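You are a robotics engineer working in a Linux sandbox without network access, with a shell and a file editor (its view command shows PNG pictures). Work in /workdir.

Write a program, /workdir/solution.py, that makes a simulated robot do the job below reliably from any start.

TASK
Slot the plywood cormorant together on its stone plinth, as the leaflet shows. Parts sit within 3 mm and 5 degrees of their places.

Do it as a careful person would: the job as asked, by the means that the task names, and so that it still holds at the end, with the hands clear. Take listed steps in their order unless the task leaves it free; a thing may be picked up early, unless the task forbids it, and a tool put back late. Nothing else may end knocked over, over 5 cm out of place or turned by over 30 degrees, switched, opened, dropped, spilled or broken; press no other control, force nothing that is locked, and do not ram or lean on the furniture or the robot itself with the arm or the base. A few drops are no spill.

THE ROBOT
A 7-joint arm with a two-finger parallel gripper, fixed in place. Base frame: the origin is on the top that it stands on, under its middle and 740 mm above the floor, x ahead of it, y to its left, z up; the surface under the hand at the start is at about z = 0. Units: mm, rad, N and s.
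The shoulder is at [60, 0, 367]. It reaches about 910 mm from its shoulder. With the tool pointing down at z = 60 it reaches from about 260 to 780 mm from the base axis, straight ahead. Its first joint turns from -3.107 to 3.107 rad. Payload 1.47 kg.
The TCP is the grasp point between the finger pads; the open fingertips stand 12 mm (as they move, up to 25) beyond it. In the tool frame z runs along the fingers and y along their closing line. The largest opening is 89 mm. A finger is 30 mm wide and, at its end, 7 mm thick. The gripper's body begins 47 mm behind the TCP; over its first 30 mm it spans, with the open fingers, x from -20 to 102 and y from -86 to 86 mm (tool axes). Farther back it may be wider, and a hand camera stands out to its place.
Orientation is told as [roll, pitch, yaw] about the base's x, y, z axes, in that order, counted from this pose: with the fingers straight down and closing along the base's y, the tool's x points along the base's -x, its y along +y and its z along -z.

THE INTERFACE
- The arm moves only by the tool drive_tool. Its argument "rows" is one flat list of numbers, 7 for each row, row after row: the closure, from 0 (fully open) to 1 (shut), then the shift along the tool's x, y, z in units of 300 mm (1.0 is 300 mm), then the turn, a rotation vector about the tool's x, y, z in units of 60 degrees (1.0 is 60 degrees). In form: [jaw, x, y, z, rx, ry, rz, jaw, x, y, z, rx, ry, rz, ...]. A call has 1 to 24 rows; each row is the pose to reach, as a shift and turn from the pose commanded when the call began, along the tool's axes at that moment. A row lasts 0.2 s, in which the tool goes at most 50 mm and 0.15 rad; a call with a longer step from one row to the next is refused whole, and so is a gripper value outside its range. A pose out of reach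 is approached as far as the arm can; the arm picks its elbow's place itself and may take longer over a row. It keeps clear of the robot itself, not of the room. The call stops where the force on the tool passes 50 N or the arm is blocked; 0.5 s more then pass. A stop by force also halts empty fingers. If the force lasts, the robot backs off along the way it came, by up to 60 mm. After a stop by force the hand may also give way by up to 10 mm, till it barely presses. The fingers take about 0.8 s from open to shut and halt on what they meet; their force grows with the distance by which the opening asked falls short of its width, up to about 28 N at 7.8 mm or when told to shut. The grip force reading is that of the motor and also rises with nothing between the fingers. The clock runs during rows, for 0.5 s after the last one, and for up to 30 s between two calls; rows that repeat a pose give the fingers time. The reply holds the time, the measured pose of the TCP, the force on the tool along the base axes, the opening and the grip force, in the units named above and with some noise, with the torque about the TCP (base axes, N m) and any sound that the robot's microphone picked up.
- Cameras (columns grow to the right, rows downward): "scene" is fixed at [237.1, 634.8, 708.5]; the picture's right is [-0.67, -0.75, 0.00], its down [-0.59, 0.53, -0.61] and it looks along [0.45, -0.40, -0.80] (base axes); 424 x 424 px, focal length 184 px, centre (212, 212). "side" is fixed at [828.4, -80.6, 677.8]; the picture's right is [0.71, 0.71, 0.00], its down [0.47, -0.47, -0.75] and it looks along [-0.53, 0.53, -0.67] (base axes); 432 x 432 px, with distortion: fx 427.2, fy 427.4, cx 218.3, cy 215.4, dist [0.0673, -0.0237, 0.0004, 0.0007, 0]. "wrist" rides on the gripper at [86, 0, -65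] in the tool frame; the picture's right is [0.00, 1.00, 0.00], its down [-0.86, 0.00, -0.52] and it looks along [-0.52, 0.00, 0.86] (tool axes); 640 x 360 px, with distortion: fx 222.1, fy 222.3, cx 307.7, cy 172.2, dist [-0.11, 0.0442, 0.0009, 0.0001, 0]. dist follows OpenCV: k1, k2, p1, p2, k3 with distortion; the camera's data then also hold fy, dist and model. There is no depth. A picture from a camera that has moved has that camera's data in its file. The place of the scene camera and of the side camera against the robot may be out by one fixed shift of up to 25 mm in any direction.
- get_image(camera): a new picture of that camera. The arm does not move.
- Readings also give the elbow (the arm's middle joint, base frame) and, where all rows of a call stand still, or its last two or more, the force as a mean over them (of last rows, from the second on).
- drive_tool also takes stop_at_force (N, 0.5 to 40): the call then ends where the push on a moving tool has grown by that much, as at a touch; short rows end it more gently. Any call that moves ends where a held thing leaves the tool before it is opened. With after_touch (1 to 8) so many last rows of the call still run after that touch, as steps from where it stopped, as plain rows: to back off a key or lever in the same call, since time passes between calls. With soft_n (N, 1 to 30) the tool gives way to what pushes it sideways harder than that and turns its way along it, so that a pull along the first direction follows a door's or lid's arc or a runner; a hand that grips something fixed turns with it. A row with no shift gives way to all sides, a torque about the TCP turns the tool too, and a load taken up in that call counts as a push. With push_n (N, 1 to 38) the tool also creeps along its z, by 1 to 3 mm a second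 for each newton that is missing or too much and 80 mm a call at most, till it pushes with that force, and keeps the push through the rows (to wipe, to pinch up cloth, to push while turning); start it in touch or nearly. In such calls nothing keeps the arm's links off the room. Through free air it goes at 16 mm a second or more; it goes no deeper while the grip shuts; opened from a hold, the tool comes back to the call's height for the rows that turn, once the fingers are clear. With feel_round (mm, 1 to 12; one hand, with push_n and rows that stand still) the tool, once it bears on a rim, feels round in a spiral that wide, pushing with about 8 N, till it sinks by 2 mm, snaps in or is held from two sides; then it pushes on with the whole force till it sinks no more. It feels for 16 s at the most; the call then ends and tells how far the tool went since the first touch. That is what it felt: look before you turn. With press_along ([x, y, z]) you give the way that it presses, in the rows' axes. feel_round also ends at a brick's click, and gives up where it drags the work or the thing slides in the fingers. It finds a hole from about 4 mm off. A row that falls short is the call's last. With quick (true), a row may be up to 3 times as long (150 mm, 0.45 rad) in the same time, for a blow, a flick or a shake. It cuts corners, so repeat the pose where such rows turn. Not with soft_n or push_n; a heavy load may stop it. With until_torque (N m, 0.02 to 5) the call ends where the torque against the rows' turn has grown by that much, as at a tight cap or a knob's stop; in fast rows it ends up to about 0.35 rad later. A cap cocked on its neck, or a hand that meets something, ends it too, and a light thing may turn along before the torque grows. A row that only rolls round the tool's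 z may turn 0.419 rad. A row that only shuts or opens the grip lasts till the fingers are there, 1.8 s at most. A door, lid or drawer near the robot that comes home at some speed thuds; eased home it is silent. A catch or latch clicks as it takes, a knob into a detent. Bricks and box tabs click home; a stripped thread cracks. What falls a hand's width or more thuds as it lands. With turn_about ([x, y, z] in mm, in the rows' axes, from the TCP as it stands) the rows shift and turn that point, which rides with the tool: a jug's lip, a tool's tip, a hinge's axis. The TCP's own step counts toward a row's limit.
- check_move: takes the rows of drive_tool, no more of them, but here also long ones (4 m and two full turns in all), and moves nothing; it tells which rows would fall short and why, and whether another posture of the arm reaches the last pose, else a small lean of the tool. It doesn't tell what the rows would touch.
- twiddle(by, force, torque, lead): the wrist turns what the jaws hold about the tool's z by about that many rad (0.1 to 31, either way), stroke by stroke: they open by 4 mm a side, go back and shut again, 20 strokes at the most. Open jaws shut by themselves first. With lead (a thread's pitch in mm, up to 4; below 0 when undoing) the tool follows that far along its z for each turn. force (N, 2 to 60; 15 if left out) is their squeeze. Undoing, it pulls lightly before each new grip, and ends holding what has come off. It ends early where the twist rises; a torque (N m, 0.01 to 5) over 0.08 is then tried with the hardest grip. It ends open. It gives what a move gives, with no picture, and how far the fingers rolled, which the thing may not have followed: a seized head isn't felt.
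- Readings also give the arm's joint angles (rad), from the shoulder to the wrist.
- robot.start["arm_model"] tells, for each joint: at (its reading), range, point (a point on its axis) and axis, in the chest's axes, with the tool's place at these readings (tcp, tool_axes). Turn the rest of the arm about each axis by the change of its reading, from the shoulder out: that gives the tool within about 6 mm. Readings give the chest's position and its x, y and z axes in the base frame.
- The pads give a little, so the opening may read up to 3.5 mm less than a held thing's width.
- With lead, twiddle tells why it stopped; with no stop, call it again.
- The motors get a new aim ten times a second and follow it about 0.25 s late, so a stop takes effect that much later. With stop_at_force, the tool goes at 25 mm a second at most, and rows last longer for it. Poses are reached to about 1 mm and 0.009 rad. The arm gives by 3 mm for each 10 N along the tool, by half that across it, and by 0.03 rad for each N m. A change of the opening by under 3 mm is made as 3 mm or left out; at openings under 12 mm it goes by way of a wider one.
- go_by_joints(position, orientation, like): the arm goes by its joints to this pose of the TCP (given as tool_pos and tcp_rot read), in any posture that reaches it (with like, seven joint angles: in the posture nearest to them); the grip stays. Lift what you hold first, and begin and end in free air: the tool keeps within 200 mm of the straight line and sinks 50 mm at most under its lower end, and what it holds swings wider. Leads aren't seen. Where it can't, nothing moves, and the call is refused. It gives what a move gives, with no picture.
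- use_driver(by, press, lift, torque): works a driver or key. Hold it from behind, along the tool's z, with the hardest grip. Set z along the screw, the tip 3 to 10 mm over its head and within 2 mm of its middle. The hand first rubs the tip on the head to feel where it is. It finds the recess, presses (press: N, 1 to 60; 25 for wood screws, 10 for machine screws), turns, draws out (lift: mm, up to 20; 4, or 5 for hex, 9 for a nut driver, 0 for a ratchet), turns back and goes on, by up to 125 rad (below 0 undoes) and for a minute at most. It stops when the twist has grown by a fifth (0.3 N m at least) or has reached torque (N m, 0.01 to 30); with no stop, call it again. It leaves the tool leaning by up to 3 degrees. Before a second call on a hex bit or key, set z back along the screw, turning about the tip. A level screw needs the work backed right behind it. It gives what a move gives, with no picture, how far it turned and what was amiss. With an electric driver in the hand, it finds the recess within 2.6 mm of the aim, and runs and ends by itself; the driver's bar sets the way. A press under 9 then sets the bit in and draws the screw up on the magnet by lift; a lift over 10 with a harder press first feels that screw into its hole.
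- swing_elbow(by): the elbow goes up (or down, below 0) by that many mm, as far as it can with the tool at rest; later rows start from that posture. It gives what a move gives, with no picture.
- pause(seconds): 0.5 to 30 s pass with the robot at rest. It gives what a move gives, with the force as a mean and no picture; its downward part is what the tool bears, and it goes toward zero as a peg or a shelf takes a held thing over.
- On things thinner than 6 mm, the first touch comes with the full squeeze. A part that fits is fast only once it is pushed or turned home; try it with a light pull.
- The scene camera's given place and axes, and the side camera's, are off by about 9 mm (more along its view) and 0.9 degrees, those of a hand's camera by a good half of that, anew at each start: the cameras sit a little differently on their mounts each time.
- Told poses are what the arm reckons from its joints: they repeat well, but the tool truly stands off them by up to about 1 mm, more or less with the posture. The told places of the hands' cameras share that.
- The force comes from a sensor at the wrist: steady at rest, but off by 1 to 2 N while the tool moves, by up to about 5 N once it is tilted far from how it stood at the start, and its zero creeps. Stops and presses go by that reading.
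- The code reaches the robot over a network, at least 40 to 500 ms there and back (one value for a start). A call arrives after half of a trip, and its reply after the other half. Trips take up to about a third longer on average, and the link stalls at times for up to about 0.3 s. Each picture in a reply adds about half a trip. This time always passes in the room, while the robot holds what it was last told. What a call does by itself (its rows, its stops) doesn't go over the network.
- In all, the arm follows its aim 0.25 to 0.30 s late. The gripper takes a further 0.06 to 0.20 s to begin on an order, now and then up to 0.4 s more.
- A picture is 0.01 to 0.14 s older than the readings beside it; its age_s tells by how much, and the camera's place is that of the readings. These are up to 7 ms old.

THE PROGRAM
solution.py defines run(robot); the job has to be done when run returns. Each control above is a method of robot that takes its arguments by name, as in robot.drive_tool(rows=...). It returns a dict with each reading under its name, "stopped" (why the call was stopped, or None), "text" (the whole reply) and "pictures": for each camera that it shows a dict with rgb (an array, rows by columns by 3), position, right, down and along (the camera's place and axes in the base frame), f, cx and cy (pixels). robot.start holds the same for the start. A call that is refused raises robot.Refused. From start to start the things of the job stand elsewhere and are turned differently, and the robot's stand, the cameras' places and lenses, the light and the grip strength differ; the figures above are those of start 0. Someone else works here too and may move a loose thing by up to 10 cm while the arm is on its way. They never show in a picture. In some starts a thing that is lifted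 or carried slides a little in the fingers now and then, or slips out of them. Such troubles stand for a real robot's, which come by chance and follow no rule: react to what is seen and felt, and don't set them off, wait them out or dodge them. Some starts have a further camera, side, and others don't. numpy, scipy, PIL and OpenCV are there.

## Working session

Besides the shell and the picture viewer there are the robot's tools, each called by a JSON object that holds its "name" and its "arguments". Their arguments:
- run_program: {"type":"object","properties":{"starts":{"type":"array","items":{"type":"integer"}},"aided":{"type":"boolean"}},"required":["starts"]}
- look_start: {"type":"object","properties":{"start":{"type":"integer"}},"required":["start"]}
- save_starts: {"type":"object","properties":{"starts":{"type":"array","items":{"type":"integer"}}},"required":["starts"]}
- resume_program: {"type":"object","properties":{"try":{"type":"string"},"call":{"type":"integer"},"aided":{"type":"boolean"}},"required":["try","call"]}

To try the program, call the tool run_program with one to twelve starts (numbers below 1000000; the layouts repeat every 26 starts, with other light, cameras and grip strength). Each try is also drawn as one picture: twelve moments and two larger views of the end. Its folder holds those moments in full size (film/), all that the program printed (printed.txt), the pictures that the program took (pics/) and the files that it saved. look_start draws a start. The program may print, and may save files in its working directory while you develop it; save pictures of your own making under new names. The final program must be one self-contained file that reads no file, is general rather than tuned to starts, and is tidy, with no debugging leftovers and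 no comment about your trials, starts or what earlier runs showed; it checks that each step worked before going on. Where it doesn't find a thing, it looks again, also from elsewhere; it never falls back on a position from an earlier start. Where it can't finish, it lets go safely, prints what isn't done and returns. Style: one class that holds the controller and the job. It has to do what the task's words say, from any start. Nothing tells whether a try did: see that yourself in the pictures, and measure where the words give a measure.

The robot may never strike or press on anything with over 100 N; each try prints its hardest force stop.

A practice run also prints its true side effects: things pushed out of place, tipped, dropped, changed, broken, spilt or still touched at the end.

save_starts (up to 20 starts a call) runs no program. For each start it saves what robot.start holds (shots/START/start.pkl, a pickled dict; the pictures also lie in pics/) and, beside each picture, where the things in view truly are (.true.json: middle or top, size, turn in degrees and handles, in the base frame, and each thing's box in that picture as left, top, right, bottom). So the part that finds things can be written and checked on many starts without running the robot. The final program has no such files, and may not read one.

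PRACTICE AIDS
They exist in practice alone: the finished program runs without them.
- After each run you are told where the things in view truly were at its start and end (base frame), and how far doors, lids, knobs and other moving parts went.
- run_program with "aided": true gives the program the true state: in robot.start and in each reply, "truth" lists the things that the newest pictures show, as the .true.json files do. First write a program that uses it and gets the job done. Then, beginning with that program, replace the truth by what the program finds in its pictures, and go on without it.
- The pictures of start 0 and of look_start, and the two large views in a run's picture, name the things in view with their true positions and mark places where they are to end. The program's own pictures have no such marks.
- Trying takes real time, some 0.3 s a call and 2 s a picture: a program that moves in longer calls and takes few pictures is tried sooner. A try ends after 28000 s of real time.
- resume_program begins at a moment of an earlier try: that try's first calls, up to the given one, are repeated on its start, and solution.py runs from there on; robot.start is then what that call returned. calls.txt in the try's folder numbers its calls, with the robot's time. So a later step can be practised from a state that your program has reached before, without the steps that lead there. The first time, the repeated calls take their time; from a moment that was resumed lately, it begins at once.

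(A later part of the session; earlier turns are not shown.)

```bash
cd /workdir && cat src/a_geometry.py src/b_shapes.py src/b2_solids.py
```

```text
"""Slots the plywood cormorant together on its stone plinth.

Lengths are in mm. Poses are 4 x 4 matrices in the base frame. A flat part has
x along its face, y through its thickness and z up from its lower edge.
"""
import itertools
from collections import Counter
from operator import itemgetter
from types import SimpleNamespace

import cv2
import numpy as np
from scipy.ndimage import gaussian_filter, gaussian_filter1d, label
from scipy.optimize import least_squares
from scipy.spatial import cKDTree
from scipy.spatial.transform import Rotation

X, Y, Z = np.eye(3)
inv, norm, rating = np.linalg.inv, np.linalg.norm, itemgetter(0)


def frame(rotation=np.eye(3), origin=(0, 0, 0)):
    pose = np.eye(4)
    pose[:3, :3], pose[:3, 3] = rotation, origin
    return pose


def shift(offset):
    return frame(origin=offset)


def spin(vector):
    return frame(cv2.Rodrigues(np.array(vector, float))[0])


def turn(axis, degrees):
    return spin(axis * np.radians(degrees))


def nudge(change):
    """A small move, given in mm along and degrees about x, y and z."""
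    return shift(change[:3]) @ spin(np.radians(change[3:6]))


def rotation_vector(pose):
    return Rotation.from_matrix(pose[:3, :3]).as_rotvec()


def apply(pose, points):
    return np.asarray(points, float) @ pose[:3, :3].T + pose[:3, 3]


def heading(pose):
    return np.degrees(np.arctan2(pose[1, 0], pose[0, 0]))


def lying(pose):
    return abs(pose[2, 1]) > 0.65


def tilt(pose):
    """The angle in degrees between a pose's z and straight up."""
    return np.degrees(np.arccos(np.clip(pose[..., 2, 2], -1, 1)))


def cant(pose):
    """The angle in degrees between a pose's x and the level."""
    return np.degrees(np.arcsin(min(1, abs(pose[2, 0]))))


def difference(first, second):
    """The distance in mm and the angle in degrees between two poses."""
    return norm(first[:3, 3] - second[:3, 3]), np.degrees(norm(rotation_vector(inv(first) @ second)))


def unit(vectors):
    return vectors / (norm(vectors, axis=-1, keepdims=True) + 1e-9)


def soften(misses):
    """Shrinks large misses so that outliers barely count in a least-squares fit."""
    return np.sign(misses) * np.sqrt(np.log1p(misses ** 2))


def wrap(angle):
    return (angle + np.pi) % (2 * np.pi) - np.pi


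DOWN = turn(Y, 180)


def slot(x, first_mouth, last_mouth, root):
    return [(x + 3.25, first_mouth), (x + 3.25, root), (x - 3.25, root), (x - 3.25, last_mouth)]


def mirrored(half):
    return half + [(-x, z) for x, z in half[::-1] if x > 0.1]


def rib(width, height, notched=False):
    """An ellipse with a flat foot and a slot up to its middle; some have two notches for the wings."""
    radius = height / (1 + np.sqrt(0.75))
    middle, last = height - radius, np.arccos(42.5 / width) if notched else np.pi / 2
    half = [(3.25, middle), (3.25, 1.5), (4.5, 0)]
    half += [(width / 2 * np.cos(t), middle + radius * np.sin(t)) for t in np.linspace(-np.pi / 3, last, 14)]
    if notched:
        half += [(21.25, middle + 8), (14.75, middle + 8), (14.75, height - 6.5), (12.5, height - 2.5),
                 (6, height - 0.6), (0, height)]
    return mirrored(half)


# The kit, in the leaflet's order of assembly. Outlines run counterclockwise.
RIB_SLOTS = dict(white=46, yellow=19, orange=-8, red=-35, brown=-62, tail=-92)
WING = ([(-30, 0)] + [corner for x in (-17, 10, 37) for corner in slot(x, 0, 0, 14)[::-1]]
        + [(50, 0), (52, 21), (47, 46), (33, 65), (10, 79), (-24, 90), (-52, 92), (-39, 81.5), (-52, 76.5),
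           (-37, 66.5), (-48, 60.5), (-33, 51.5), (-43, 43.5), (-29, 36.5), (-34, 28), (-30, 22)])
OUTLINES = dict(
    wave=([(-75, 0), (75, 0)]
          + [(crest + x, z) for crest in (50, 0, -50)
             for x, z in ((25, 24), (16, 25), (8, 29), (0, 36), (-8, 29), (-16, 25))] + [(-75, 24)]),
    body=([(-30, 0), (30, 0), (30, 23.5), (14, 33), (14, 51), (32, 52.8), (45, 55.2), (58, 59.7), (70, 66.2),
           (79, 74), (85, 83), (87, 92), (86.5, 104), (83.5, 117), (79.5, 129), (78.5, 138), (82, 144.5),
           (92, 146.5), (110, 148.5), (124, 148.5), (130, 147), (131.5, 150), (127, 155), (113, 160), (96, 165),
           (84, 166.3), (74, 163.5), (66, 156), (60.5, 145), (60, 133), (62, 121), (64, 110), (63, 102.5), (57, 99)]
          + slot(46, 98.5, 100.5, 78) + slot(19, 103.5, 104, 78) + slot(-8, 104.5, 104.3, 78)
          + slot(-35, 102.3, 101, 78) + slot(-62, 96, 94.5, 78) + slot(-92, 90, 89, 78)
          + [(-106, 86.5), (-116, 83), (-122, 77.5), (-119, 72.5), (-108, 69), (-85, 65.3), (-60, 60.3),
             (-38, 54.5), (-14, 51), (-14, 33), (-30, 23.5)]),
    white=rib(46, 43),
    yellow=rib(60, 52, notched=True),
    orange=rib(66, 56, notched=True),
    red=rib(60, 50, notched=True),
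    brown=rib(42, 37),
    tail=mirrored([(3.25, 16), (3.25, 0), (13, 0), (16, 17), (27, 38.5), (22, 48), (15.5, 52), (9, 47.5), (0, 49)]),
    wing1=WING,
    wing2=WING,
)
PARTS = list(OUTLINES)
OUTLINES.update(plinth=[(-100, 0), (100, 0), (100, 30), (-100, 30)])
BOARD, RAIL_HEIGHT = (370, 150, 12), 11
RAIL_ENDS = {**dict.fromkeys(PARTS, (-36, 36)), 'wave': (-80, 80), 'wing1': (-34, 70), 'wing2': (-34, 70)}


def joint(base, seat, entry, play, push, leeway, holds=()):
    """How a part goes into a slot.

    seat is its pose on the base, entry the height over that at which they first meet, play the height from
    which it slides home by itself, push the force (N) that it may take, leeway how far it may be off along and
    across its face, and holds the fingertips' places (x, z).
    """
    return SimpleNamespace(base=base, seat=seat, entry=entry, play=play, push=push, leeway=np.array(leeway),
                           holds=holds)


def rib_seat(name, height):
    return shift((RIB_SLOTS[name], 0, height)) @ turn(Z, -90)


JOINTS = dict(
    wave=joint('plinth', shift((0, -35.5, 20)), 10, 2.3, 9, (0.9, 0.6), [(0, 20), (50, 18)]),
    body=joint('plinth', shift((0, 6.5, 12)), 18, 11, 10, (0.9, 0.6), [(5, 78)]),
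    white=joint('body', rib_seat('white', 58.5), 43, 16, 4, (1, 1.6), [(22, 13.5)]),
    yellow=joint('body', rib_seat('yellow', 54), 51, 20.5, 5, (1, 1.6), [(0, 37)]),
    orange=joint('body', rib_seat('orange', 52), 53, 21, 5, (1, 1.6), [(0, 41)]),
    red=joint('body', rib_seat('red', 55), 48, 19.5, 5, (1, 1.6), [(0, 35)]),
    brown=joint('body', rib_seat('brown', 61.5), 35, 14, 4, (1, 1.6), [(0, 25)]),
    tail=joint('body', rib_seat('tail', 62), 29, 9, 4, (0.9, 1), [(0, 33)]),
    wing1=joint('orange', inv(rib_seat('orange', 52)) @ shift((-18, 18, 72)), 33, 9, 5, (0.9, 0.7), [(-8, 54)]),
    wing2=joint('orange', inv(rib_seat('orange', 52)) @ shift((-18, -18, 72)), 33, 9, 5, (0.9, 0.7), [(-8, 54)]),
)
INTO_RACK = joint('board', None, RAIL_HEIGHT, 6, 3, (5, 0.3))
ONTO_FOOT = joint('board', None, 0, 0, 3, ())
ONTO_FACE = joint('board', None, 20, 30, 4, ())


def solid(outline, thickness):
    """A flat shape's box, a map of the depth inside its outline, and points on its faces and edges.

    Each edge point comes with the edge's direction and the normals of the two faces that meet there.
    """
    corners = np.insert(np.array(outline, float), 1, 0, axis=1)
    sides = np.roll(corners, -1, axis=0) - corners
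    normals = unit(np.cross(Y, sides))
    half = Y * thickness / 2
    edges = []
    for corner, side, normal, before in zip(corners, sides, normals, np.roll(normals, 1, axis=0)):
        for part, sign in itertools.product(midpoints(norm(side) / 3), (1, -1)):
            edges.append((corner + part * side + sign * half, unit(side), normal, sign * Y))
        if before @ side < 0:
            edges += [(corner + (2 * part - 1) * half, Y, normal, before) for part in midpoints(thickness / 3)]
    box = np.array([corners.min(0) - half, corners.max(0) + half])
    origin = np.floor(box[0, ::2]) - 10
    mask = np.zeros((box[1, ::2] - origin + 10).astype(int)[::-1], np.uint8)
    cv2.fillPoly(mask, [np.round((corners[:, ::2] - origin) * 16).astype(np.int32)], 1, shift=4)
    inner = np.insert(np.argwhere(mask[::5, ::5])[:, ::-1] * 5 + origin, 1, 0, axis=1)
    edges = np.array(edges)
    cloud = np.vstack([edges[:, 0], inner - half, inner + half])
    rim = edges[edges[:, 3, 1] > 0.9]
    return SimpleNamespace(box=box, origin=origin, depth=-signed_distance(mask), inner=inner, edges=edges, cloud=cloud,
                           rim=rim[:, 0] - half, normals=rim[:, 2], centre=inner.mean(0))


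def signed_distance(mask):
    outside, inside = (np.minimum(cv2.distanceTransform(layer, cv2.DIST_L2, 3), 999) for layer in (1 - mask, mask))
    return outside - inside + mask - 0.5


def midpoints(count):
    count = max(1, round(count))
    return (np.arange(count) + 0.5) / count


def plan_grid(pose, half_length, half_width, step):
    """A rectangular grid of points in a pose's x-y plane."""
    x, y = np.meshgrid(np.arange(-half_length, half_length + 1, step), np.arange(-half_width, half_width + 1, step))
    return apply(pose, np.stack([x, y, 0 * x], -1))


def match_plan(plan, grid, pattern, radius, yaws):
    """Finds a pattern in a plan view over a square grid. Gives the correlation and the pattern's pose.

    pattern(x, y) tells where it is bright and where it counts; radius is its size in cells of the grid.
    """
    step, best = norm(grid[0, 1] - grid[0, 0]), (-1, None)
    for yaw in yaws:
        x, y, _ = np.moveaxis(plan_grid(turn(Z, -yaw), radius * step, radius * step, step), -1, 0)
        bright, counts = (np.float32(layer) for layer in pattern(x, y))
        scores = cv2.matchTemplate(np.float32(plan), cv2.GaussianBlur(bright, (0, 0), 1), cv2.TM_CCOEFF_NORMED,
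                                   mask=counts)
        scores = np.where(abs(scores) < 1, scores, 0)
        row, column = np.unravel_index(scores.argmax(), scores.shape)
        if scores[row, column] > best[0]:
            best = scores[row, column], shift(grid[row + radius, column + radius]) @ turn(Z, yaw)
    return best


def lookup(image, places):
    """Interpolates an image at an array of (column, row) places with at least two axes before the last."""
    places = places.astype(np.float32)
    flat = places.reshape(-1, places.shape[-2], 2)
    values = cv2.remap(image, flat, None, cv2.INTER_LINEAR, borderMode=cv2.BORDER_REPLICATE)
    return values.reshape(places.shape[:-1] + image.shape[2:])


def box_crossing(box, start, rays):
    """Where rays enter and leave a box, as fractions of their lengths."""
    hits = (box[:, None] - start) / np.where(abs(rays) < 1e-6, 1e-6, rays)
    return np.maximum(hits.min(0).max(1), 0), np.minimum(hits.max(0).min(1), 1)


SOLIDS = {name: solid(outline, 102 if name == 'plinth' else 6) for name, outline in OUTLINES.items()}


def fingertip(opening):
    """How far the fingertips stand beyond the TCP."""
    return np.sqrt(55 ** 2 - (opening / 2 - 9) ** 2) - 30


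def hand_boxes(opening):
    """Boxes around the fingers and the palm, in tool axes."""
    tip, half = fingertip(opening), opening / 2
    finger = np.array([[(-15, half, tip - 22), (15, half + 7, tip)],
                       [(-15, half, tip - 48), (15, half + 12, tip - 22)],
                       [(-16, half, tip - 70), (16, half + 20, tip - 42)],
                       [(-12, half, tip - 100), (12, half + 42, tip - 52)]])
    return np.vstack([finger, np.sort(finger * (1, -1, 1), axis=1), [[(-20, -45, -77), (20, 45, -47)]]])


WRIST_BOXES = np.array([[(-38, -55, -260), (38, 55, -77)], [(-62, -22, -140), (-35, 22, -88)],
                        [(68, -22, -105), (118, 22, -55)], [(35, -10, -150), (90, 10, -85)],
                        [(-80, -80, -310), (80, 80, -200)]])
HAND_BALLS = np.array([(0, 0, -60, 25), (0, 55, -55, 18), (0, -55, -55, 18), (0, 0, -130, 48), (93, 0, -80, 28),
                       (0, 0, -250, 85)])
SHOULDER = np.array([60, 0, 367])
CORNERS = np.array(list(itertools.product((True, False), repeat=3)))
CAMERA = np.array([86, 0, -65])
STROKE = 89


def box_gap(boxes, points, most):
    """The least distance from points to boxes, up to the most; below 0 where a point is inside."""
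    for box in boxes:
        near = points
        for axis in (2, 0, 1):
            near = near[(near[:, axis] > box[0, axis] - most) & (near[:, axis] < box[1, axis] + most)]
        if len(near):
            beyond = np.maximum(box[0] - near, near - box[1])
            most = min(most, (norm(np.maximum(beyond, 0), axis=1) + np.minimum(beyond.max(1), 0)).min())
    return most


def path(start, end, step):
    """Poses at even steps along a straight line."""
    offset, twist = end[:3, 3] - start[:3, 3], rotation_vector(inv(start) @ end)
    count = int(np.ceil(max(norm(offset) / step, norm(twist) / 0.1, 1)))
    return [shift(part * offset) @ start @ spin(part * twist) for part in np.arange(1, count + 1) / count]


def viewpoint(target, distance, yaw, pitch=0, roll=0, slant=0.3):
    """The tool's pose from which its camera sees a point at that slant from the fingers' direction."""
    attitude = turn(Z, yaw) @ turn(X, 180) @ turn(Y, pitch) @ turn(X, roll)
    return shift(target) @ attitude @ shift(-distance * unit(Z - slant * X) - CAMERA)


def leaned_out(pose, target, degrees):
    """A pose swung about a point so that the wrist comes nearer to the robot."""
    return shift(target) @ turn(unit(np.cross(target, Z)), degrees) @ shift(-target) @ pose
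```

```bash
cd /workdir && cat src/b3_paint.py src/b4_grips.py src/c_motion.py
```

```text
# Ranges of hue (degrees), saturation and value under white light; a paint may have several.
ANY_HUE = (-100, 400)
TEAL = [((162, 202), (0.33, 2), (0.05, 2))]
PAINTS = dict(
    wave=[((208, 260), (0.3, 2), (0.08, 2))],
    body=[(ANY_HUE, (-1, 0.36), (-1, 0.33)), ((-100, 25), (-1, 0.25), (-1, 0.48))],
    white=[(ANY_HUE, (-1, 0.13), (0.45, 2)), ((0, 38), (-1, 0.22), (0.38, 2)), ((0, 34), (-1, 0.29), (0.33, 2))],
    yellow=[((37, 75), (0.6, 2), (0.25, 2)), ((47, 75), (0.45, 2), (0.7, 2))],
    orange=[((18, 32), (0.72, 2), (0.36, 2)), ((26, 41), (0.62, 2), (0.7, 2))],
    red=[((-20, 15), (0.5, 2), (0.12, 2))],
    brown=[((14, 28), (0.5, 0.82), (0.1, 0.75))],
    tail=[((85, 157), (0.22, 2), (0.1, 2))],
    wing1=TEAL,
    wing2=TEAL,
    plinth=[(ANY_HUE, (-1, 0.2), (0.35, 2))],
    board=[((24, 38), (0.3, 0.6), (0.25, 2))],
)


def alike(name, other):
    return PAINTS.get(name) is PAINTS[other] or (name, other) == ('white', 'plinth')


def flips(name):
    """The turns that leave a part looking the same."""
    return [turn(Z, 0), turn(Z, 180)] if name in RIB_SLOTS or name == 'wave' else [turn(Z, 0)]


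def stances(name):
    """Poses in which a part rests on its rim over the origin: upright, or rolled along its face.

    A long foot is set down with a corner first.
    """
    rolls = dict(wave=(0, 90, -90), body=(3,), tail=(0, 70, -70), wing1=(5, 101, -74), wing2=(5, 101, -74))
    for roll in rolls.get(name, (0, 30, -30, 60, -60)):
        pose = turn(Y, roll) @ shift(-SOLIDS[name].centre)
        yield shift(-apply(pose, SOLIDS[name].rim)[:, 2].min() * Z) @ pose


def slant_cost(tools):
    """A cost for the tool's slant from straight down; infinite where the hand would lie nearly level."""
    slants = 180 - tilt(tools)
    return np.where(slants < 65, 0.15 * np.maximum(slants - 35, 0), np.inf)


def dipped(joint, height):
    """Whether a foot that stops at this height is partly in the plinth's slot."""
    return joint.base == 'plinth' and height < joint.entry - 4


def likeliest_offset(stops, joint):
    """Where to try next for a slot, given the heights and offsets at which a part has stopped short.

    A foot that has dipped into the plinth is likely off along its slot. Of two slots that cross, a much deeper stop
    shows that one was met, and the higher ones that none was.
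    """
    offsets = plan_grid(np.eye(4), 5, 5, 0.2)
    belief = (1 + ((offsets / (3, 2.2, 1)) ** 2).sum(2)) ** -3
    heights = np.array([height for height, _ in stops])
    for height, aim in stops:
        along, across = np.moveaxis(np.exp(-((offsets - aim)[..., :2] / joint.leeway / 1.1) ** 4), 2, 0)
        belief *= 1.01 - along * across
        if dipped(joint, height):
            belief *= 0.1 + across
        elif np.ptp(heights) > 10:
            belief *= 0.05 + ((1 - along) * (1 - across) if height > heights.min() + 10 else abs(along - across))
    return offsets.reshape(-1, 3)[gaussian_filter(belief, 3 * joint.leeway[::-1], mode='constant').argmax()]


# A grip is a cost, the tool's pose in the part's frame, and the opening before and after it.

def top_grips(name):
    """Grips on the faces that leave the part's slots and foot free."""
    best = 16 if name == 'white' else 0
    for rank, (x, z) in enumerate(JOINTS[name].holds):
        for flip, side, lean in itertools.product(flips(name)[:1 + bool(x)], (0, 180), range(-56, 57, 8)):
            tips = flip @ shift((x, 0, z + 15 * abs(np.sin(np.radians(lean))))) @ turn(Y, lean) @ turn(Z, side)
            yield 10 * rank + 0.2 * abs(lean - best), tips @ DOWN @ shift(-fingertip(6) * Z), 16


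def face_grips(name):
    """Grips on the faces from all round the rim."""
    shape = SOLIDS[name]
    for point, side, lean in itertools.product(shape.rim[::4], (0, 180), (0, -25, 25)):
        x, _, z = point - shape.centre
        tips = shift(point) @ turn(Y, np.degrees(np.arctan2(x, z)) + lean) @ turn(Z, side) @ shift(-15 * Z)
        if lookup(shape.depth, apply(tips, [[5 * Z]])[..., ::2] - shape.origin) > 4:
            yield 4 + 0.1 * abs(lean) + 0.05 * np.hypot(x, z), tips @ DOWN @ shift(-fingertip(6) * Z), 20


def edge_grips(name):
    """Grips on opposite points of the rim. Where the tool is tilted, the fingertips' corners hold the part."""
    shape = SOLIDS[name]
    normals = unit(gaussian_filter1d(shape.normals, 1, axis=0, mode='wrap'))
    chords = shape.rim[:, None] - shape.rim
    widths, squareness = norm(chords, axis=2), (unit(chords) * normals[:, None]).sum(2)
    slopes = np.degrees(np.arccos(np.clip(np.minimum(squareness, squareness.T), -1, 1)))
    taken = set()
    for one, other in sorted(np.argwhere((slopes < 24) & (widths > 15) & (widths < 82)), key=lambda at: slopes[*at]):
        middle, across = (shape.rim[one] + shape.rim[other]) / 2, unit(chords[one, other])
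        cell = (*np.round(middle / 5), *np.round(across * 3))
        if cell not in taken:
            taken.add(cell)
            cost = 0.2 * slopes[one, other] + 0.05 * norm(np.cross(shape.centre - middle, across))
            for up, lean in itertools.product((Y, -Y), (0, -25, 25, -32, 32, -50, 50, -56, 56, -62, 62)):
                lead = -4 / np.tan(np.radians(2 * lean)) if lean else 0
                tips = frame(np.array([np.cross(up, across), across, -up]).T, middle - 4 * up) @ shift(lead * X)
                grip = tips @ turn(Y, lean) @ shift((15 * np.sign(lean), 0, -fingertip(widths[one, other])))
                yield cost, grip, min(widths[one, other] + 12, STROKE)


class Cormorant:
    """Controls the arm and builds the cormorant. A step that fails raises RuntimeError and is tried anew."""

    def __init__(self, robot):
        self.robot, self.now = robot, robot.start
        self.arm = {key: np.array(value, float) for key, value in self.now['arm_model'].items()}
        self.chest = frame(np.array(self.now['chest axes']).T, self.now['chest position'])
        self.opening = STROKE
        self.held = self.grip = None
        self.mount, self.white = np.zeros(6), np.ones(3, np.float32)
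        self.ground, self.headroom = BOARD[2], 180
        self.board, self.walls, self.doubt = None, [], False
        self.poses, self.racks, self.built = {}, {}, []
        self.handled, self.decoys, self.misses = set(), [], []
        self.random = np.random.default_rng(0)

    # ---- the arm ----

    def tool(self):
        return frame(Rotation.from_euler('xyz', self.now['tcp_rot']).as_matrix(), self.now['tool_pos']) @ DOWN

    def forward(self, joints):
        """The tool's pose at these joint angles, with each joint's axis and a point on it."""
        pose, axes, points = self.chest, [], []
        for axis, point, angle in zip(self.arm['axis'], self.arm['point'], joints - self.arm['at']):
            axes.append(pose[:3, :3] @ axis)
            points.append(apply(pose, point))
            pose = pose @ shift(point) @ spin(axis * angle) @ shift(-point)
        return pose @ frame(self.arm['tool_axes'].T, self.arm['tcp']), np.array(axes), np.array(points)

    def solve(self, goal, joints=None):
        """Joint angles for a pose, or None: those nearest to the given ones, or else with the elbow straight up."""
        fresh = joints is None
        if fresh:
            azimuth = np.arctan2(goal[1, 3], goal[0, 3] - 60)
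            joints = (azimuth, 0.5, 0, 1.8, 0, 0.84, wrap(azimuth - np.radians(heading(goal))))
        joints, (low, high) = np.array(joints, float), self.arm['range'].T
        for _ in range(20):
            pose, axes, points = self.forward(joints)
            error = np.r_[goal[:3, 3] - pose[:3, 3], 300 * rotation_vector(goal @ inv(pose))]
            if norm(error) < 1:
                joints[6] = wrap(joints[6]) if fresh else joints[6]
                return joints if np.all((joints > low + 0.1) & (joints < high - 0.1)) else None
            jacobian = np.vstack([np.cross(axes, pose[:3, 3] - points).T, 300 * axes.T])
            jacobian[:, 2] *= not fresh
            step = jacobian.T @ np.linalg.solve(jacobian @ jacobian.T + 100 * np.eye(6), error)
            joints += step * min(1, 0.6 / abs(step).max())
        return None

    def posture(self, pose, like=None):
        """Joint angles for a pose, or None. Near its own stand the robot is asked whether it has the room."""
        joints = self.solve(pose, like)
        near = norm(apply(pose, HAND_BALLS[:, :3])[:, :2], axis=1).min() < 300
        if joints is not None and near and 'no clear posture' in self.robot.check_move(rows=self.rows([pose]))['text']:
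            return None
        return joints

    def rows(self, poses):
        return np.ravel([(1 - self.opening / STROKE, *change[:3, 3] / 300, *rotation_vector(change) * 3 / np.pi)
                         for change in inv(self.tool()) @ np.array(poses)]).tolist()

    def take(self, reply):
        """Keeps a reply's readings, and track of the held part."""
        self.now = reply
        if self.held:
            self.poses[self.held] = self.tool() @ inv(self.grip)
            if reply['width'] < 3 or 'left the tool' in (reply['stopped'] or ''):
                name, self.held, self.doubt = self.held, None, True
                del self.poses[name]
                raise RuntimeError(f'the {name} part slipped out of the fingers')

    def drive(self, goal, step, via=(), **options):
        """Moves the tool in straight lines, by that many mm a row. Tells whether it got there."""
        corners = [self.tool(), *via, goal]
        poses = [pose for start, end in zip(corners, corners[1:]) for pose in path(start, end, step)]
        for first in range(0, len(poses), 23):
            batch = poses[first:first + 23]
            self.take(self.robot.drive_tool(rows=self.rows(batch + batch[-1:]), **options))
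            if self.now['stopped'] or difference(self.tool(), batch[-1])[0] > 4:
                return False
        return True

    def move(self, goal, step=30, via=(), **options):
        """Moves through free air. A single line that the arm cannot follow is done by the joints."""
        if self.drive(goal, step, via, **options):
            return
        joints = self.solve(goal, self.now['joint angles'])
        if self.now['stopped'] or via or joints is None or not self.swing(goal, joints):
            self.doubt = True
            raise RuntimeError(f'the arm stopped short ({self.now["stopped"] or "out of reach"})')

    def settle(self, goal):
        """Moves to a pose and corrects until the readings agree with it, or something is touched."""
        for _ in range(3):
            distance, angle = difference(self.tool(), goal)
            if (distance > 0.5 or angle > 0.3) and not self.drive(goal, 15, stop_at_force=6):
                return

    def swing(self, goal, joints):
        """Goes through free air by the joints. Tells whether the arm found a way."""
        angles = Rotation.from_matrix((goal @ DOWN)[:3, :3]).as_euler('xyz')
        try:
            self.take(self.robot.go_by_joints(position=goal[:3, 3].tolist(), orientation=angles.tolist(),
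                                              like=joints.tolist()))
        except self.robot.Refused:
            return False
        if self.now['stopped']:
            self.doubt = True
            raise RuntimeError(f'the arm stopped short ({self.now["stopped"]})')
        return True

    def set_fingers(self, opening):
        self.opening = opening
        change = [1 - opening / STROKE] + [0] * 6
        self.take(self.robot.drive_tool(rows=change * 2))

    # ---- keeping clear ----

    def obstacles(self, without=None):
        """Points on all that is known to stand about: parts, plinth, rails, the board's edge and the leaflet."""
        clouds = [apply(pose, SOLIDS[name].cloud) for name, pose in self.poses.items() if name != without]
        if 'plinth' in self.poses:
            clouds.append(plan_grid(self.poses['plinth'] @ shift(30 * Z), 100, 50, 5))
        for name, rack in self.racks.items():
            first, last = RAIL_ENDS[name]
            clouds += [plan_grid(rack @ shift(((first + last) / 2, 0, z)), (last - first) / 2, 12, 4)
                       for z in (RAIL_HEIGHT / 2, RAIL_HEIGHT)]
        if self.board is not None:
            top = plan_grid(self.board, *BOARD[:2], 5)
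            clouds += [top[[0, -1]], top[:, [0, -1]]]
        clouds += [plan_grid(wall @ turn(X, 79) @ shift(140 * Y), 400, 140, 20) for wall in self.walls]
        return np.vstack([np.empty((0, 3))] + [cloud.reshape(-1, 3) for cloud in clouds])

    def floor(self, points):
        """The height of the board or the table under points."""
        if self.board is None:
            return self.ground
        return self.ground - BOARD[2] * (abs(apply(inv(self.board), points)[..., :2]) > BOARD[:2]).any(-1)

    def clearance(self, tool, opening, obstacles, most, loaded=False):
        """The room around the hand at a pose, and around what it holds if loaded, up to the most."""
        solids = [(tool, hand_boxes(opening)), (tool, WRIST_BOXES)]
        if loaded:
            solids.append((tool @ inv(self.grip), SOLIDS[self.held].box[None]))
        for pose, boxes in solids:
            corners = apply(pose, np.where(CORNERS, boxes[:, :1], boxes[:, 1:]))
            most = min(most, (corners[..., 2] - self.floor(corners)).min() - self.headroom)
            if most > 0:
                points, low, high = apply(inv(pose), obstacles), boxes.min((0, 1)) - most, boxes.max((0, 1)) + most
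                most = box_gap(boxes, points[(points[:, 1] > low[1]) & (points[:, 1] < high[1])], most)
        return most

    def route(self, goal, opening):
        """The lowest clear way to a pose, or None: up to one gate, by the joints to another, and down."""
        start, obstacles = self.tool(), self.obstacles(self.held)

        def clear(poses, opening):
            return all(self.clearance(pose, opening, obstacles, 19, bool(self.held)) > 18 for pose in poses)

        def gate(end, height, opening, like=None):
            for scale in (1, 0.88, 0.76, 1.15, 1.3):
                pose = frame(end[:3, :3], (*end[:2, 3] * scale, max(height, end[2, 3])))
                if clear(path(end, pose, 20)[-1 if scale == 1 else 1:], opening):
                    joints = self.posture(pose, like)
                    if joints is not None:
                        return pose, joints
            return None, None

        for height in np.arange(min(start[2, 3], goal[2, 3]), 460, 20):
            first, begin = gate(start, height, self.now['width'], self.now['joint angles'])
            last, end = gate(goal, height, opening)
            if first is not None and last is not None:
                count = int(abs(end - begin).max() / 0.04) + 2
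                between = [self.forward(joints)[0] for joints in np.linspace(begin, end, count)]
                if clear(between, opening):
                    return first, between, last, end
        return None

    def travel(self, goal, opening):
        """Takes the hand to a pose, to arrive that far open, if there is a way. Tells whether there was."""
        route = self.posture(goal) is not None and self.route(goal, self.now['width'] if self.held else opening)
        if not route:
            return False
        first, between, last, joints = route
        if self.held:
            self.move(goal, 22, via=[first, *between[5:-3:5], last])
            return True
        if difference(self.tool(), first)[0] > 1:
            self.move(first)
        if opening != self.opening:
            self.set_fingers(opening)
        if not self.swing(last, joints):
            self.move(last, via=between[5:-3:5])
        if difference(last, goal)[0] > 1:
            self.move(goal)
        return True
```

```bash
cd /workdir && cat src/d_vision.py
```

```text
    # ---- pictures ----

    def look(self):
        """Takes a picture with the hand's camera."""
        picture = self.robot.get_image(camera='wrist')['pictures']['wrist']
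        axes = Rotation.from_matrix(np.array([picture['right'], picture['down'], picture['along']]).T)
        lens = np.array([[picture['f'], 0, picture['cx']], [0, picture.get('fy', picture['f']), picture['cy']],
                         [0, 0, 1]])
        view = SimpleNamespace(rgb=picture['rgb'].astype(np.float32) / 255, lens=lens, paints={},
                               told=frame(axes.as_matrix(), picture['position']),
                               dist=np.array(picture.get('dist', np.zeros(5)), float))
        height, width = view.rgb.shape[:2]
        pixels = np.mgrid[1.5:height:4, 1.5:width:4][::-1].transpose(1, 2, 0)
        rays = np.insert(cv2.undistortPoints(pixels.reshape(-1, 1, 2), lens, view.dist)[:, 0], 2, 1, axis=1)
        eye = inv(self.tool()) @ self.camera(view)
        clear = np.ones(len(rays), bool)
        for box in hand_boxes(self.now['width']):
            enter, leave = box_crossing(box + [[-2], [2]], eye[:3, 3], 300 * rays @ eye[:3, :3].T)
            clear &= enter >= leave
        view.clear = cv2.resize(clear.reshape(pixels.shape[:2]).astype(np.float32), (width, height))
        view.clear[:3] = view.clear[-3:] = view.clear[:, :3] = view.clear[:, -3:] = 0
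        return view

    def camera(self, view):
        return view.told @ nudge(self.mount)

    def project(self, points, view):
        camera = self.camera(view)
        local = (points - camera[:3, 3]) @ camera[:3, :3]
        x, y = np.moveaxis(np.clip(local[..., :2] / np.maximum(local[..., 2:], 1), -3, 3), -1, 0)
        k1, k2, p1, p2, k3 = view.dist
        r = x * x + y * y
        gain = 1 + r * (k1 + r * (k2 + r * k3)) + 2 * (p1 * y + p2 * x)
        return np.stack([x * gain + p2 * r, y * gain + p1 * r], -1) * view.lens.diagonal()[:2] + view.lens[:2, 2]

    def paint(self, name, view):
        """How well each pixel matches a thing's colour, from 0 to 1."""
        if name not in view.paints:
            hsv = cv2.cvtColor(cv2.GaussianBlur(view.rgb, (0, 0), 0.6) / self.white, cv2.COLOR_RGB2HSV)
            hsv[..., 0] = (hsv[..., 0] + 40) % 360 - 40
            match = 0
            for ranges in PAINTS[name]:
                low, high = np.array(ranges, np.float32).T
                margin = np.minimum(hsv - low, high - hsv) / np.float32([4, 0.08, 0.08])
                match = np.maximum(match, np.clip(margin.min(2) + 0.5, 0, 1))
            view.paints[name] = match
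        return view.paints[name]

    def covered(self, name, points, view, poses):
        """Which points lie behind a known thing, or in front of one that has the same colour as the named."""
        covered = np.zeros(len(points), bool)
        for other, pose in poses.items():
            shape, eye = SOLIDS[other], apply(inv(pose), self.camera(view)[:3, 3])
            rays = (apply(inv(pose), points) - eye) * (3 if alike(name, other) else 0.99)
            enter, leave = box_crossing(shape.box, eye, rays)
            near = enter < leave
            if near.any():
                stops = eye + rays[near, None] * np.linspace(enter[near], leave[near], 10).T[..., None]
                covered[near] |= (lookup(shape.depth, stops[..., ::2] - shape.origin) > 0).any(1)
        return covered

    # ---- measuring a pose from a thing's silhouette ----

    def silhouette(self, name, poses, view):
        """The visible silhouette: its points on the thing, their pixels and the outward directions there.

        A lying part's rim is in shade, so the outline of its upper face stands in.
        """
        pose, edges = poses[name], SOLIDS[name].edges
        sights = apply(inv(pose), self.camera(view)[:3, 3]) - edges[:, 0]
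        facing = np.einsum('nij,nj->ni', edges[:, 2:], sights) > 0
        outward = unit(np.cross(sights, edges[:, 1])) * norm(sights, axis=1)[:, None] / view.lens[0, 0]
        outward *= np.sign((outward * (edges[:, 2] + edges[:, 3] * (not lying(pose)))).sum(1))[:, None]
        points, ahead, beside = (apply(pose, edges[:, 0] + step) for step in (0, edges[:, 1], 2.5 * outward))
        pixels = self.project(points, view)
        normals = unit(self.project(ahead, view) - pixels)[:, ::-1] * (1, -1)
        normals *= np.sign(((self.project(beside, view) - pixels) * normals).sum(1))[:, None]
        if lying(pose):
            seen = facing[:, 1] & (edges[:, 3, 1] * pose[2, 1] > 0.1)
            poses = {other: poses[other] for other in poses if other != name}
        else:
            seen = (facing[:, 0] != facing[:, 1]) & (points[:, 2] > self.ground + RAIL_HEIGHT + 1)
        seen &= lookup(view.clear, pixels[:, None])[:, 0] > 0.9
        seen[seen] = ~self.covered(name, beside[seen], view, poses)
        return edges[seen, 0], pixels[seen], normals[seen]

    def edges(self, name, poses, view, reach):
        """Seeks the silhouette's edge up to reach pixels from where it is expected.

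        Gives the points for which it was found, where, the outward directions, and how many were sought.
        """
        points, pixels, normals = self.silhouette(name, poses, view)
        if not len(points):
            return points, pixels, normals, 0
        steps = np.arange(-reach - 4, reach + 4.1, 0.25)
        lines = pixels[:, None] + steps[:, None] * normals[:, None]
        along = normals[:, None, ::-1] * (1, -1)
        match, colour = (sum(lookup(image, lines + side * along) for side in (-1, 0, 1)) / 3
                         for image in (self.paint(name, view), view.rgb))
        if lying(poses[name]):
            match *= colour.max(2) / ((match * colour.max(2)).max(1, keepdims=True) + 0.02)
        rows = np.arange(len(points))
        drop = -12 * gaussian_filter1d(match, 5, axis=1, order=1)
        rough = (drop * np.exp(-0.3 * (steps / reach) ** 2))[:, 16:-16].argmax(1) + 16
        contrast = colour[rows, rough - 7] - colour[rows, rough + 7]
        slope = -gaussian_filter1d(np.einsum('nsc,nc->ns', colour, contrast), 3, axis=1, order=1)
        fine = np.where(abs(np.arange(len(steps)) - rough[:, None]) <= 6, slope, -1).argmax(1)
        before, peak, after = (slope[rows, fine + k] for k in (-1, 0, 1))
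        offset = steps[fine] + 0.125 * np.clip((after - before) / (2 * peak - before - after + 1e-9), -1, 1)
        found = (drop[rows, rough] > 0.4) & (abs(fine - rough) < 6)
        return points[found], (pixels + offset[:, None] * normals)[found], normals[found], len(points)

    def fit(self, names, views, spread, reaches=(5, 2, 1.5), pivot=None, mount=0):
        """Moves the named things as one until their silhouettes match the pictures.

        spread is how far they may be off, in mm and degrees along and about the axes of the pivot (or of the
        first thing); mount is the same for the camera on the hand. Gives the new poses and the share of the
        silhouettes that was found.
        """
        start = {name: self.poses[name] for name in names}
        pivot = start[names[0]] if pivot is None else pivot
        scale = np.r_[spread, np.zeros(6) + mount]
        free, change = scale > 0, np.r_[np.zeros(6), self.mount]

        def moved():
            return {name: pivot @ nudge(change) @ inv(pivot) @ pose for name, pose in start.items()}

        def misses(values):
            change[free] = values
            self.mount, poses = change[6:], moved()
            return np.concatenate([((self.project(apply(poses[name], points), view) - pixels) * normals).sum(1)
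                                   for name, view, points, pixels, normals, _ in found])

        for reach in reaches:
            poses, tolerance = {**self.poses, **moved()}, 0.2 * reach + 0.1
            found = [(name, view, *self.edges(name, poses, view, reach)) for name in names for view in views]
            best = least_squares(lambda values: np.r_[soften(misses(values) / tolerance), values / scale[free]],
                                 change[free], x_scale=scale[free], max_nfev=15).x
            matched = (abs(misses(best)) < 1).sum()
        return moved(), matched / max(20, sum(sought for *_, sought in found))

    def blemish(self, name, views):
        """The share of a part's face that differs in brightness from the rest, as where a slot is."""
        shape, pose, shares = SOLIDS[name], self.poses[name], [0]
        others = {other: self.poses[other] for other in self.poses if other != name}
        face = np.insert(np.argwhere(shape.depth[::2, ::2] > 2)[:, ::-1] * 2 + shape.origin, 1, 0, axis=1)
        for view in views:
            sight = unit(apply(inv(pose), self.camera(view)[:3, 3]) - shape.centre)
            points = apply(pose, face + 3 * np.sign(sight[1]) * Y)
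            pixels = self.project(points, view)[:, None]
            seen = (lookup(view.clear, pixels)[:, 0] > 0.9) & ~self.covered(None, points, view, others)
            seen &= lying(pose) | (points[:, 2] > self.ground + RAIL_HEIGHT + 3)
            if abs(sight[1]) > 0.3 and seen.sum() > 30:
                values = lookup(view.rgb, pixels[seen]).max(2)
                shares.append((abs(values / (np.median(values) + 0.01) - 1) > 0.2).mean())
        return np.mean(shares)

    # ---- searching ----

    def likeness(self, points, views, images):
        """The mean of an image of each view at these points, over the views that show them."""
        total = count = 0
        for view, image in zip(views, images):
            pixels = self.project(points, view)
            clear = lookup(view.clear, pixels)
            total, count = total + clear * lookup(image, pixels), count + clear
        return total / np.maximum(count, 2)

    def patches(self, name, view):
        """The distance in pixels to where a part's colour shows, below 0 within; known look-alikes are left out."""
        mask = cv2.medianBlur(np.uint8(self.paint(name, view) > 0.5), 3)
        for other, pose in self.poses.items():
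            if other != name and alike(name, other):
                box = SOLIDS[other].box * 1.03
                layers = [np.insert(np.array(OUTLINES[other], float), 1, y, axis=1) for y in np.arange(*box[:, 1], 1.5)]
                for layer in np.int32(self.project(apply(pose, layers), view) + 0.5):
                    cv2.polylines(cv2.fillPoly(mask, [layer], 0), [layer], True, 0, 2)
        return signed_distance(mask)

    def blobs(self, name, views, patches, grid):
        """The largest clusters of points in a grid that show in patches small enough to be the part."""
        masks, area = [], np.prod(np.ptp(SOLIDS[name].box[:, ::2], axis=0))
        for view, patch in zip(views, patches):
            labels, _ = label(patch < 1)
            largest = 3 * area * (view.lens[0, 0] / (view.told[2, 3] - 60)) ** 2
            masks.append(np.float32((labels > 0) & (np.bincount(labels.ravel())[labels] < largest)))
        votes = self.likeness(grid, views, masks)
        for wall in self.walls if self.board is not None else ():
            votes[apply(inv(wall), grid)[..., 1] > 0] = 0
        for other, place in self.decoys:
            votes[(norm(grid - place, axis=-1) < 25) & (other == name)] = 0
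        labels, _ = label(votes > max(0.45, 0.8 * votes.max()))
        return [grid[labels == index + 1] for index in np.argsort(-np.bincount(labels.ravel())[1:])[:4]]

    def agreement(self, probes, centres, turns, views, patches, blur):
        """For many poses of a part, how nearly its rim runs along the patches' edges and its face lies within."""
        points = np.einsum('nij,spj->snpi', turns.as_matrix(), probes, optimize=True) + centres[:, None]
        total = count = 0
        for view, patch in zip(views, patches):
            pixels = self.project(np.float32(points), view)
            size = norm(centres - view.told[:3, 3], axis=1)[:, None] / view.lens[0, 0]
            front, back, inner = lookup(patch, pixels) * size
            clear = lookup(view.clear, pixels[0])
            rim, face = (1 / (1 + (miss / blur) ** 2) for miss in (np.maximum(front, back), np.maximum(inner, 0)))
            total, count = total + (clear * rim * face).mean(1), count + clear.mean(1)
        return total / np.maximum(count, 2) - 0.02 * np.maximum(-3 - points[..., 2].min((0, 2)), 0)

    def search(self, name, views, area, standing):
        """Yields likely poses of a part over a grid of places, standing on the board or lying anyhow."""
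        shape, patches = SOLIDS[name], [self.patches(name, view) for view in views]
        shown = np.flatnonzero(shape.rim[:, 2] > (RAIL_HEIGHT + 2 if standing else -1))
        shown = shown[np.linspace(0, len(shown) - 1, 48).astype(int)]
        rim = shape.rim[shown] - shape.centre
        probes, radius = np.array([rim + 3 * Y, rim - 3 * Y, rim - 3 * shape.normals[shown]]), norm(rim, axis=1).max()
        free = np.array((1, 1, 0, 0, 0, 1) if standing else (1,) * 6)
        heights = np.array([self.ground + shape.centre[2]]) if standing else np.arange(3, 170, 5)
        for inside in self.blobs(name, views, patches, area * (1, 1, 0) + heights[:, None, None, None] * Z):
            count = 1000 if standing else 8000
            centres = (self.random.choice(inside, count) + self.random.choice(inside, count)) / 2
            turns = Rotation.from_quat(self.random.normal(size=(count, 4)) * np.r_[free[3:], 1])
            scores = self.agreement(probes[:, ::2], centres, turns, views, patches, radius / 8)
            for step, kept in zip(np.geomspace(radius / 6, 0.4, 16), np.geomspace(count / 20, 12, 16).astype(int)):
                parents = np.repeat(np.argsort(-scores)[:kept], 12)
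                noise = self.random.normal(size=(len(parents), 6)) * free * step
                noise[::12] = 0
                centres = centres[parents] + noise[:, :3]
                turns = Rotation.from_rotvec(noise[:, 3:] * 2 / radius) * turns[parents]
                scores = self.agreement(probes, centres, turns, views, patches, 1 + step / 2)
                best = scores.reshape(-1, 12).argmax(1) + np.arange(0, len(parents), 12)
                centres, turns, scores = centres[best], turns[best], scores[best]
            best = scores.argmax()
            yield frame(turns[best].as_matrix(), centres[best]) @ shift(-shape.centre)

    def spot_plinth(self, views, middle):
        """Seeks the plinth's pale top about a place. Gives how well it matched, and the plinth's rough pose."""
        def pattern(x, y):
            face = (abs(x) < 100) & (abs(y) < 51)
            for name, length in (('body', 60), ('wave', 150)):
                face &= (abs(x) > length / 2) | (abs(y - JOINTS[name].seat[1, 3]) > 3.5)
            return face, (abs(x) < 115) & (abs(y) < 66)

        top = plan_grid(shift((*middle[:2], self.ground + 30)), 600, 600, 3)
        plan = np.median([lookup(view.rgb[..., 2], self.project(top, view)) for view in views], axis=0)
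        score, pose = match_plan(plan, top, pattern, 43, range(0, 360, 5))
        return score, shift(-30 * Z) @ pose

    def spot_board(self, views):
        """Gives the pose of the middle of the board's top."""
        def pattern(x, y):
            beyond = np.maximum(abs(x) - BOARD[0], abs(y) - BOARD[1])
            return beyond < 0, abs(beyond) < 30

        top = plan_grid(shift(self.poses['plinth'][:3, 3]), 640, 640, 5)
        plan = self.likeness(top, views, [self.paint('board', view) for view in views]) ** 2
        return match_plan(plan, top, pattern, 88, range(180))[1]

    def balance_white(self, view):
        """Takes the colour of the light from the plinth's top."""
        top = plan_grid(self.poses['plinth'] @ shift(30 * Z), 80, 40, 8)
        colours = lookup(view.rgb, self.project(top, view)).reshape(-1, 3)
        self.white = np.median(colours / (colours[:, 1:2] + 1e-3), axis=0)
        view.paints.clear()
```

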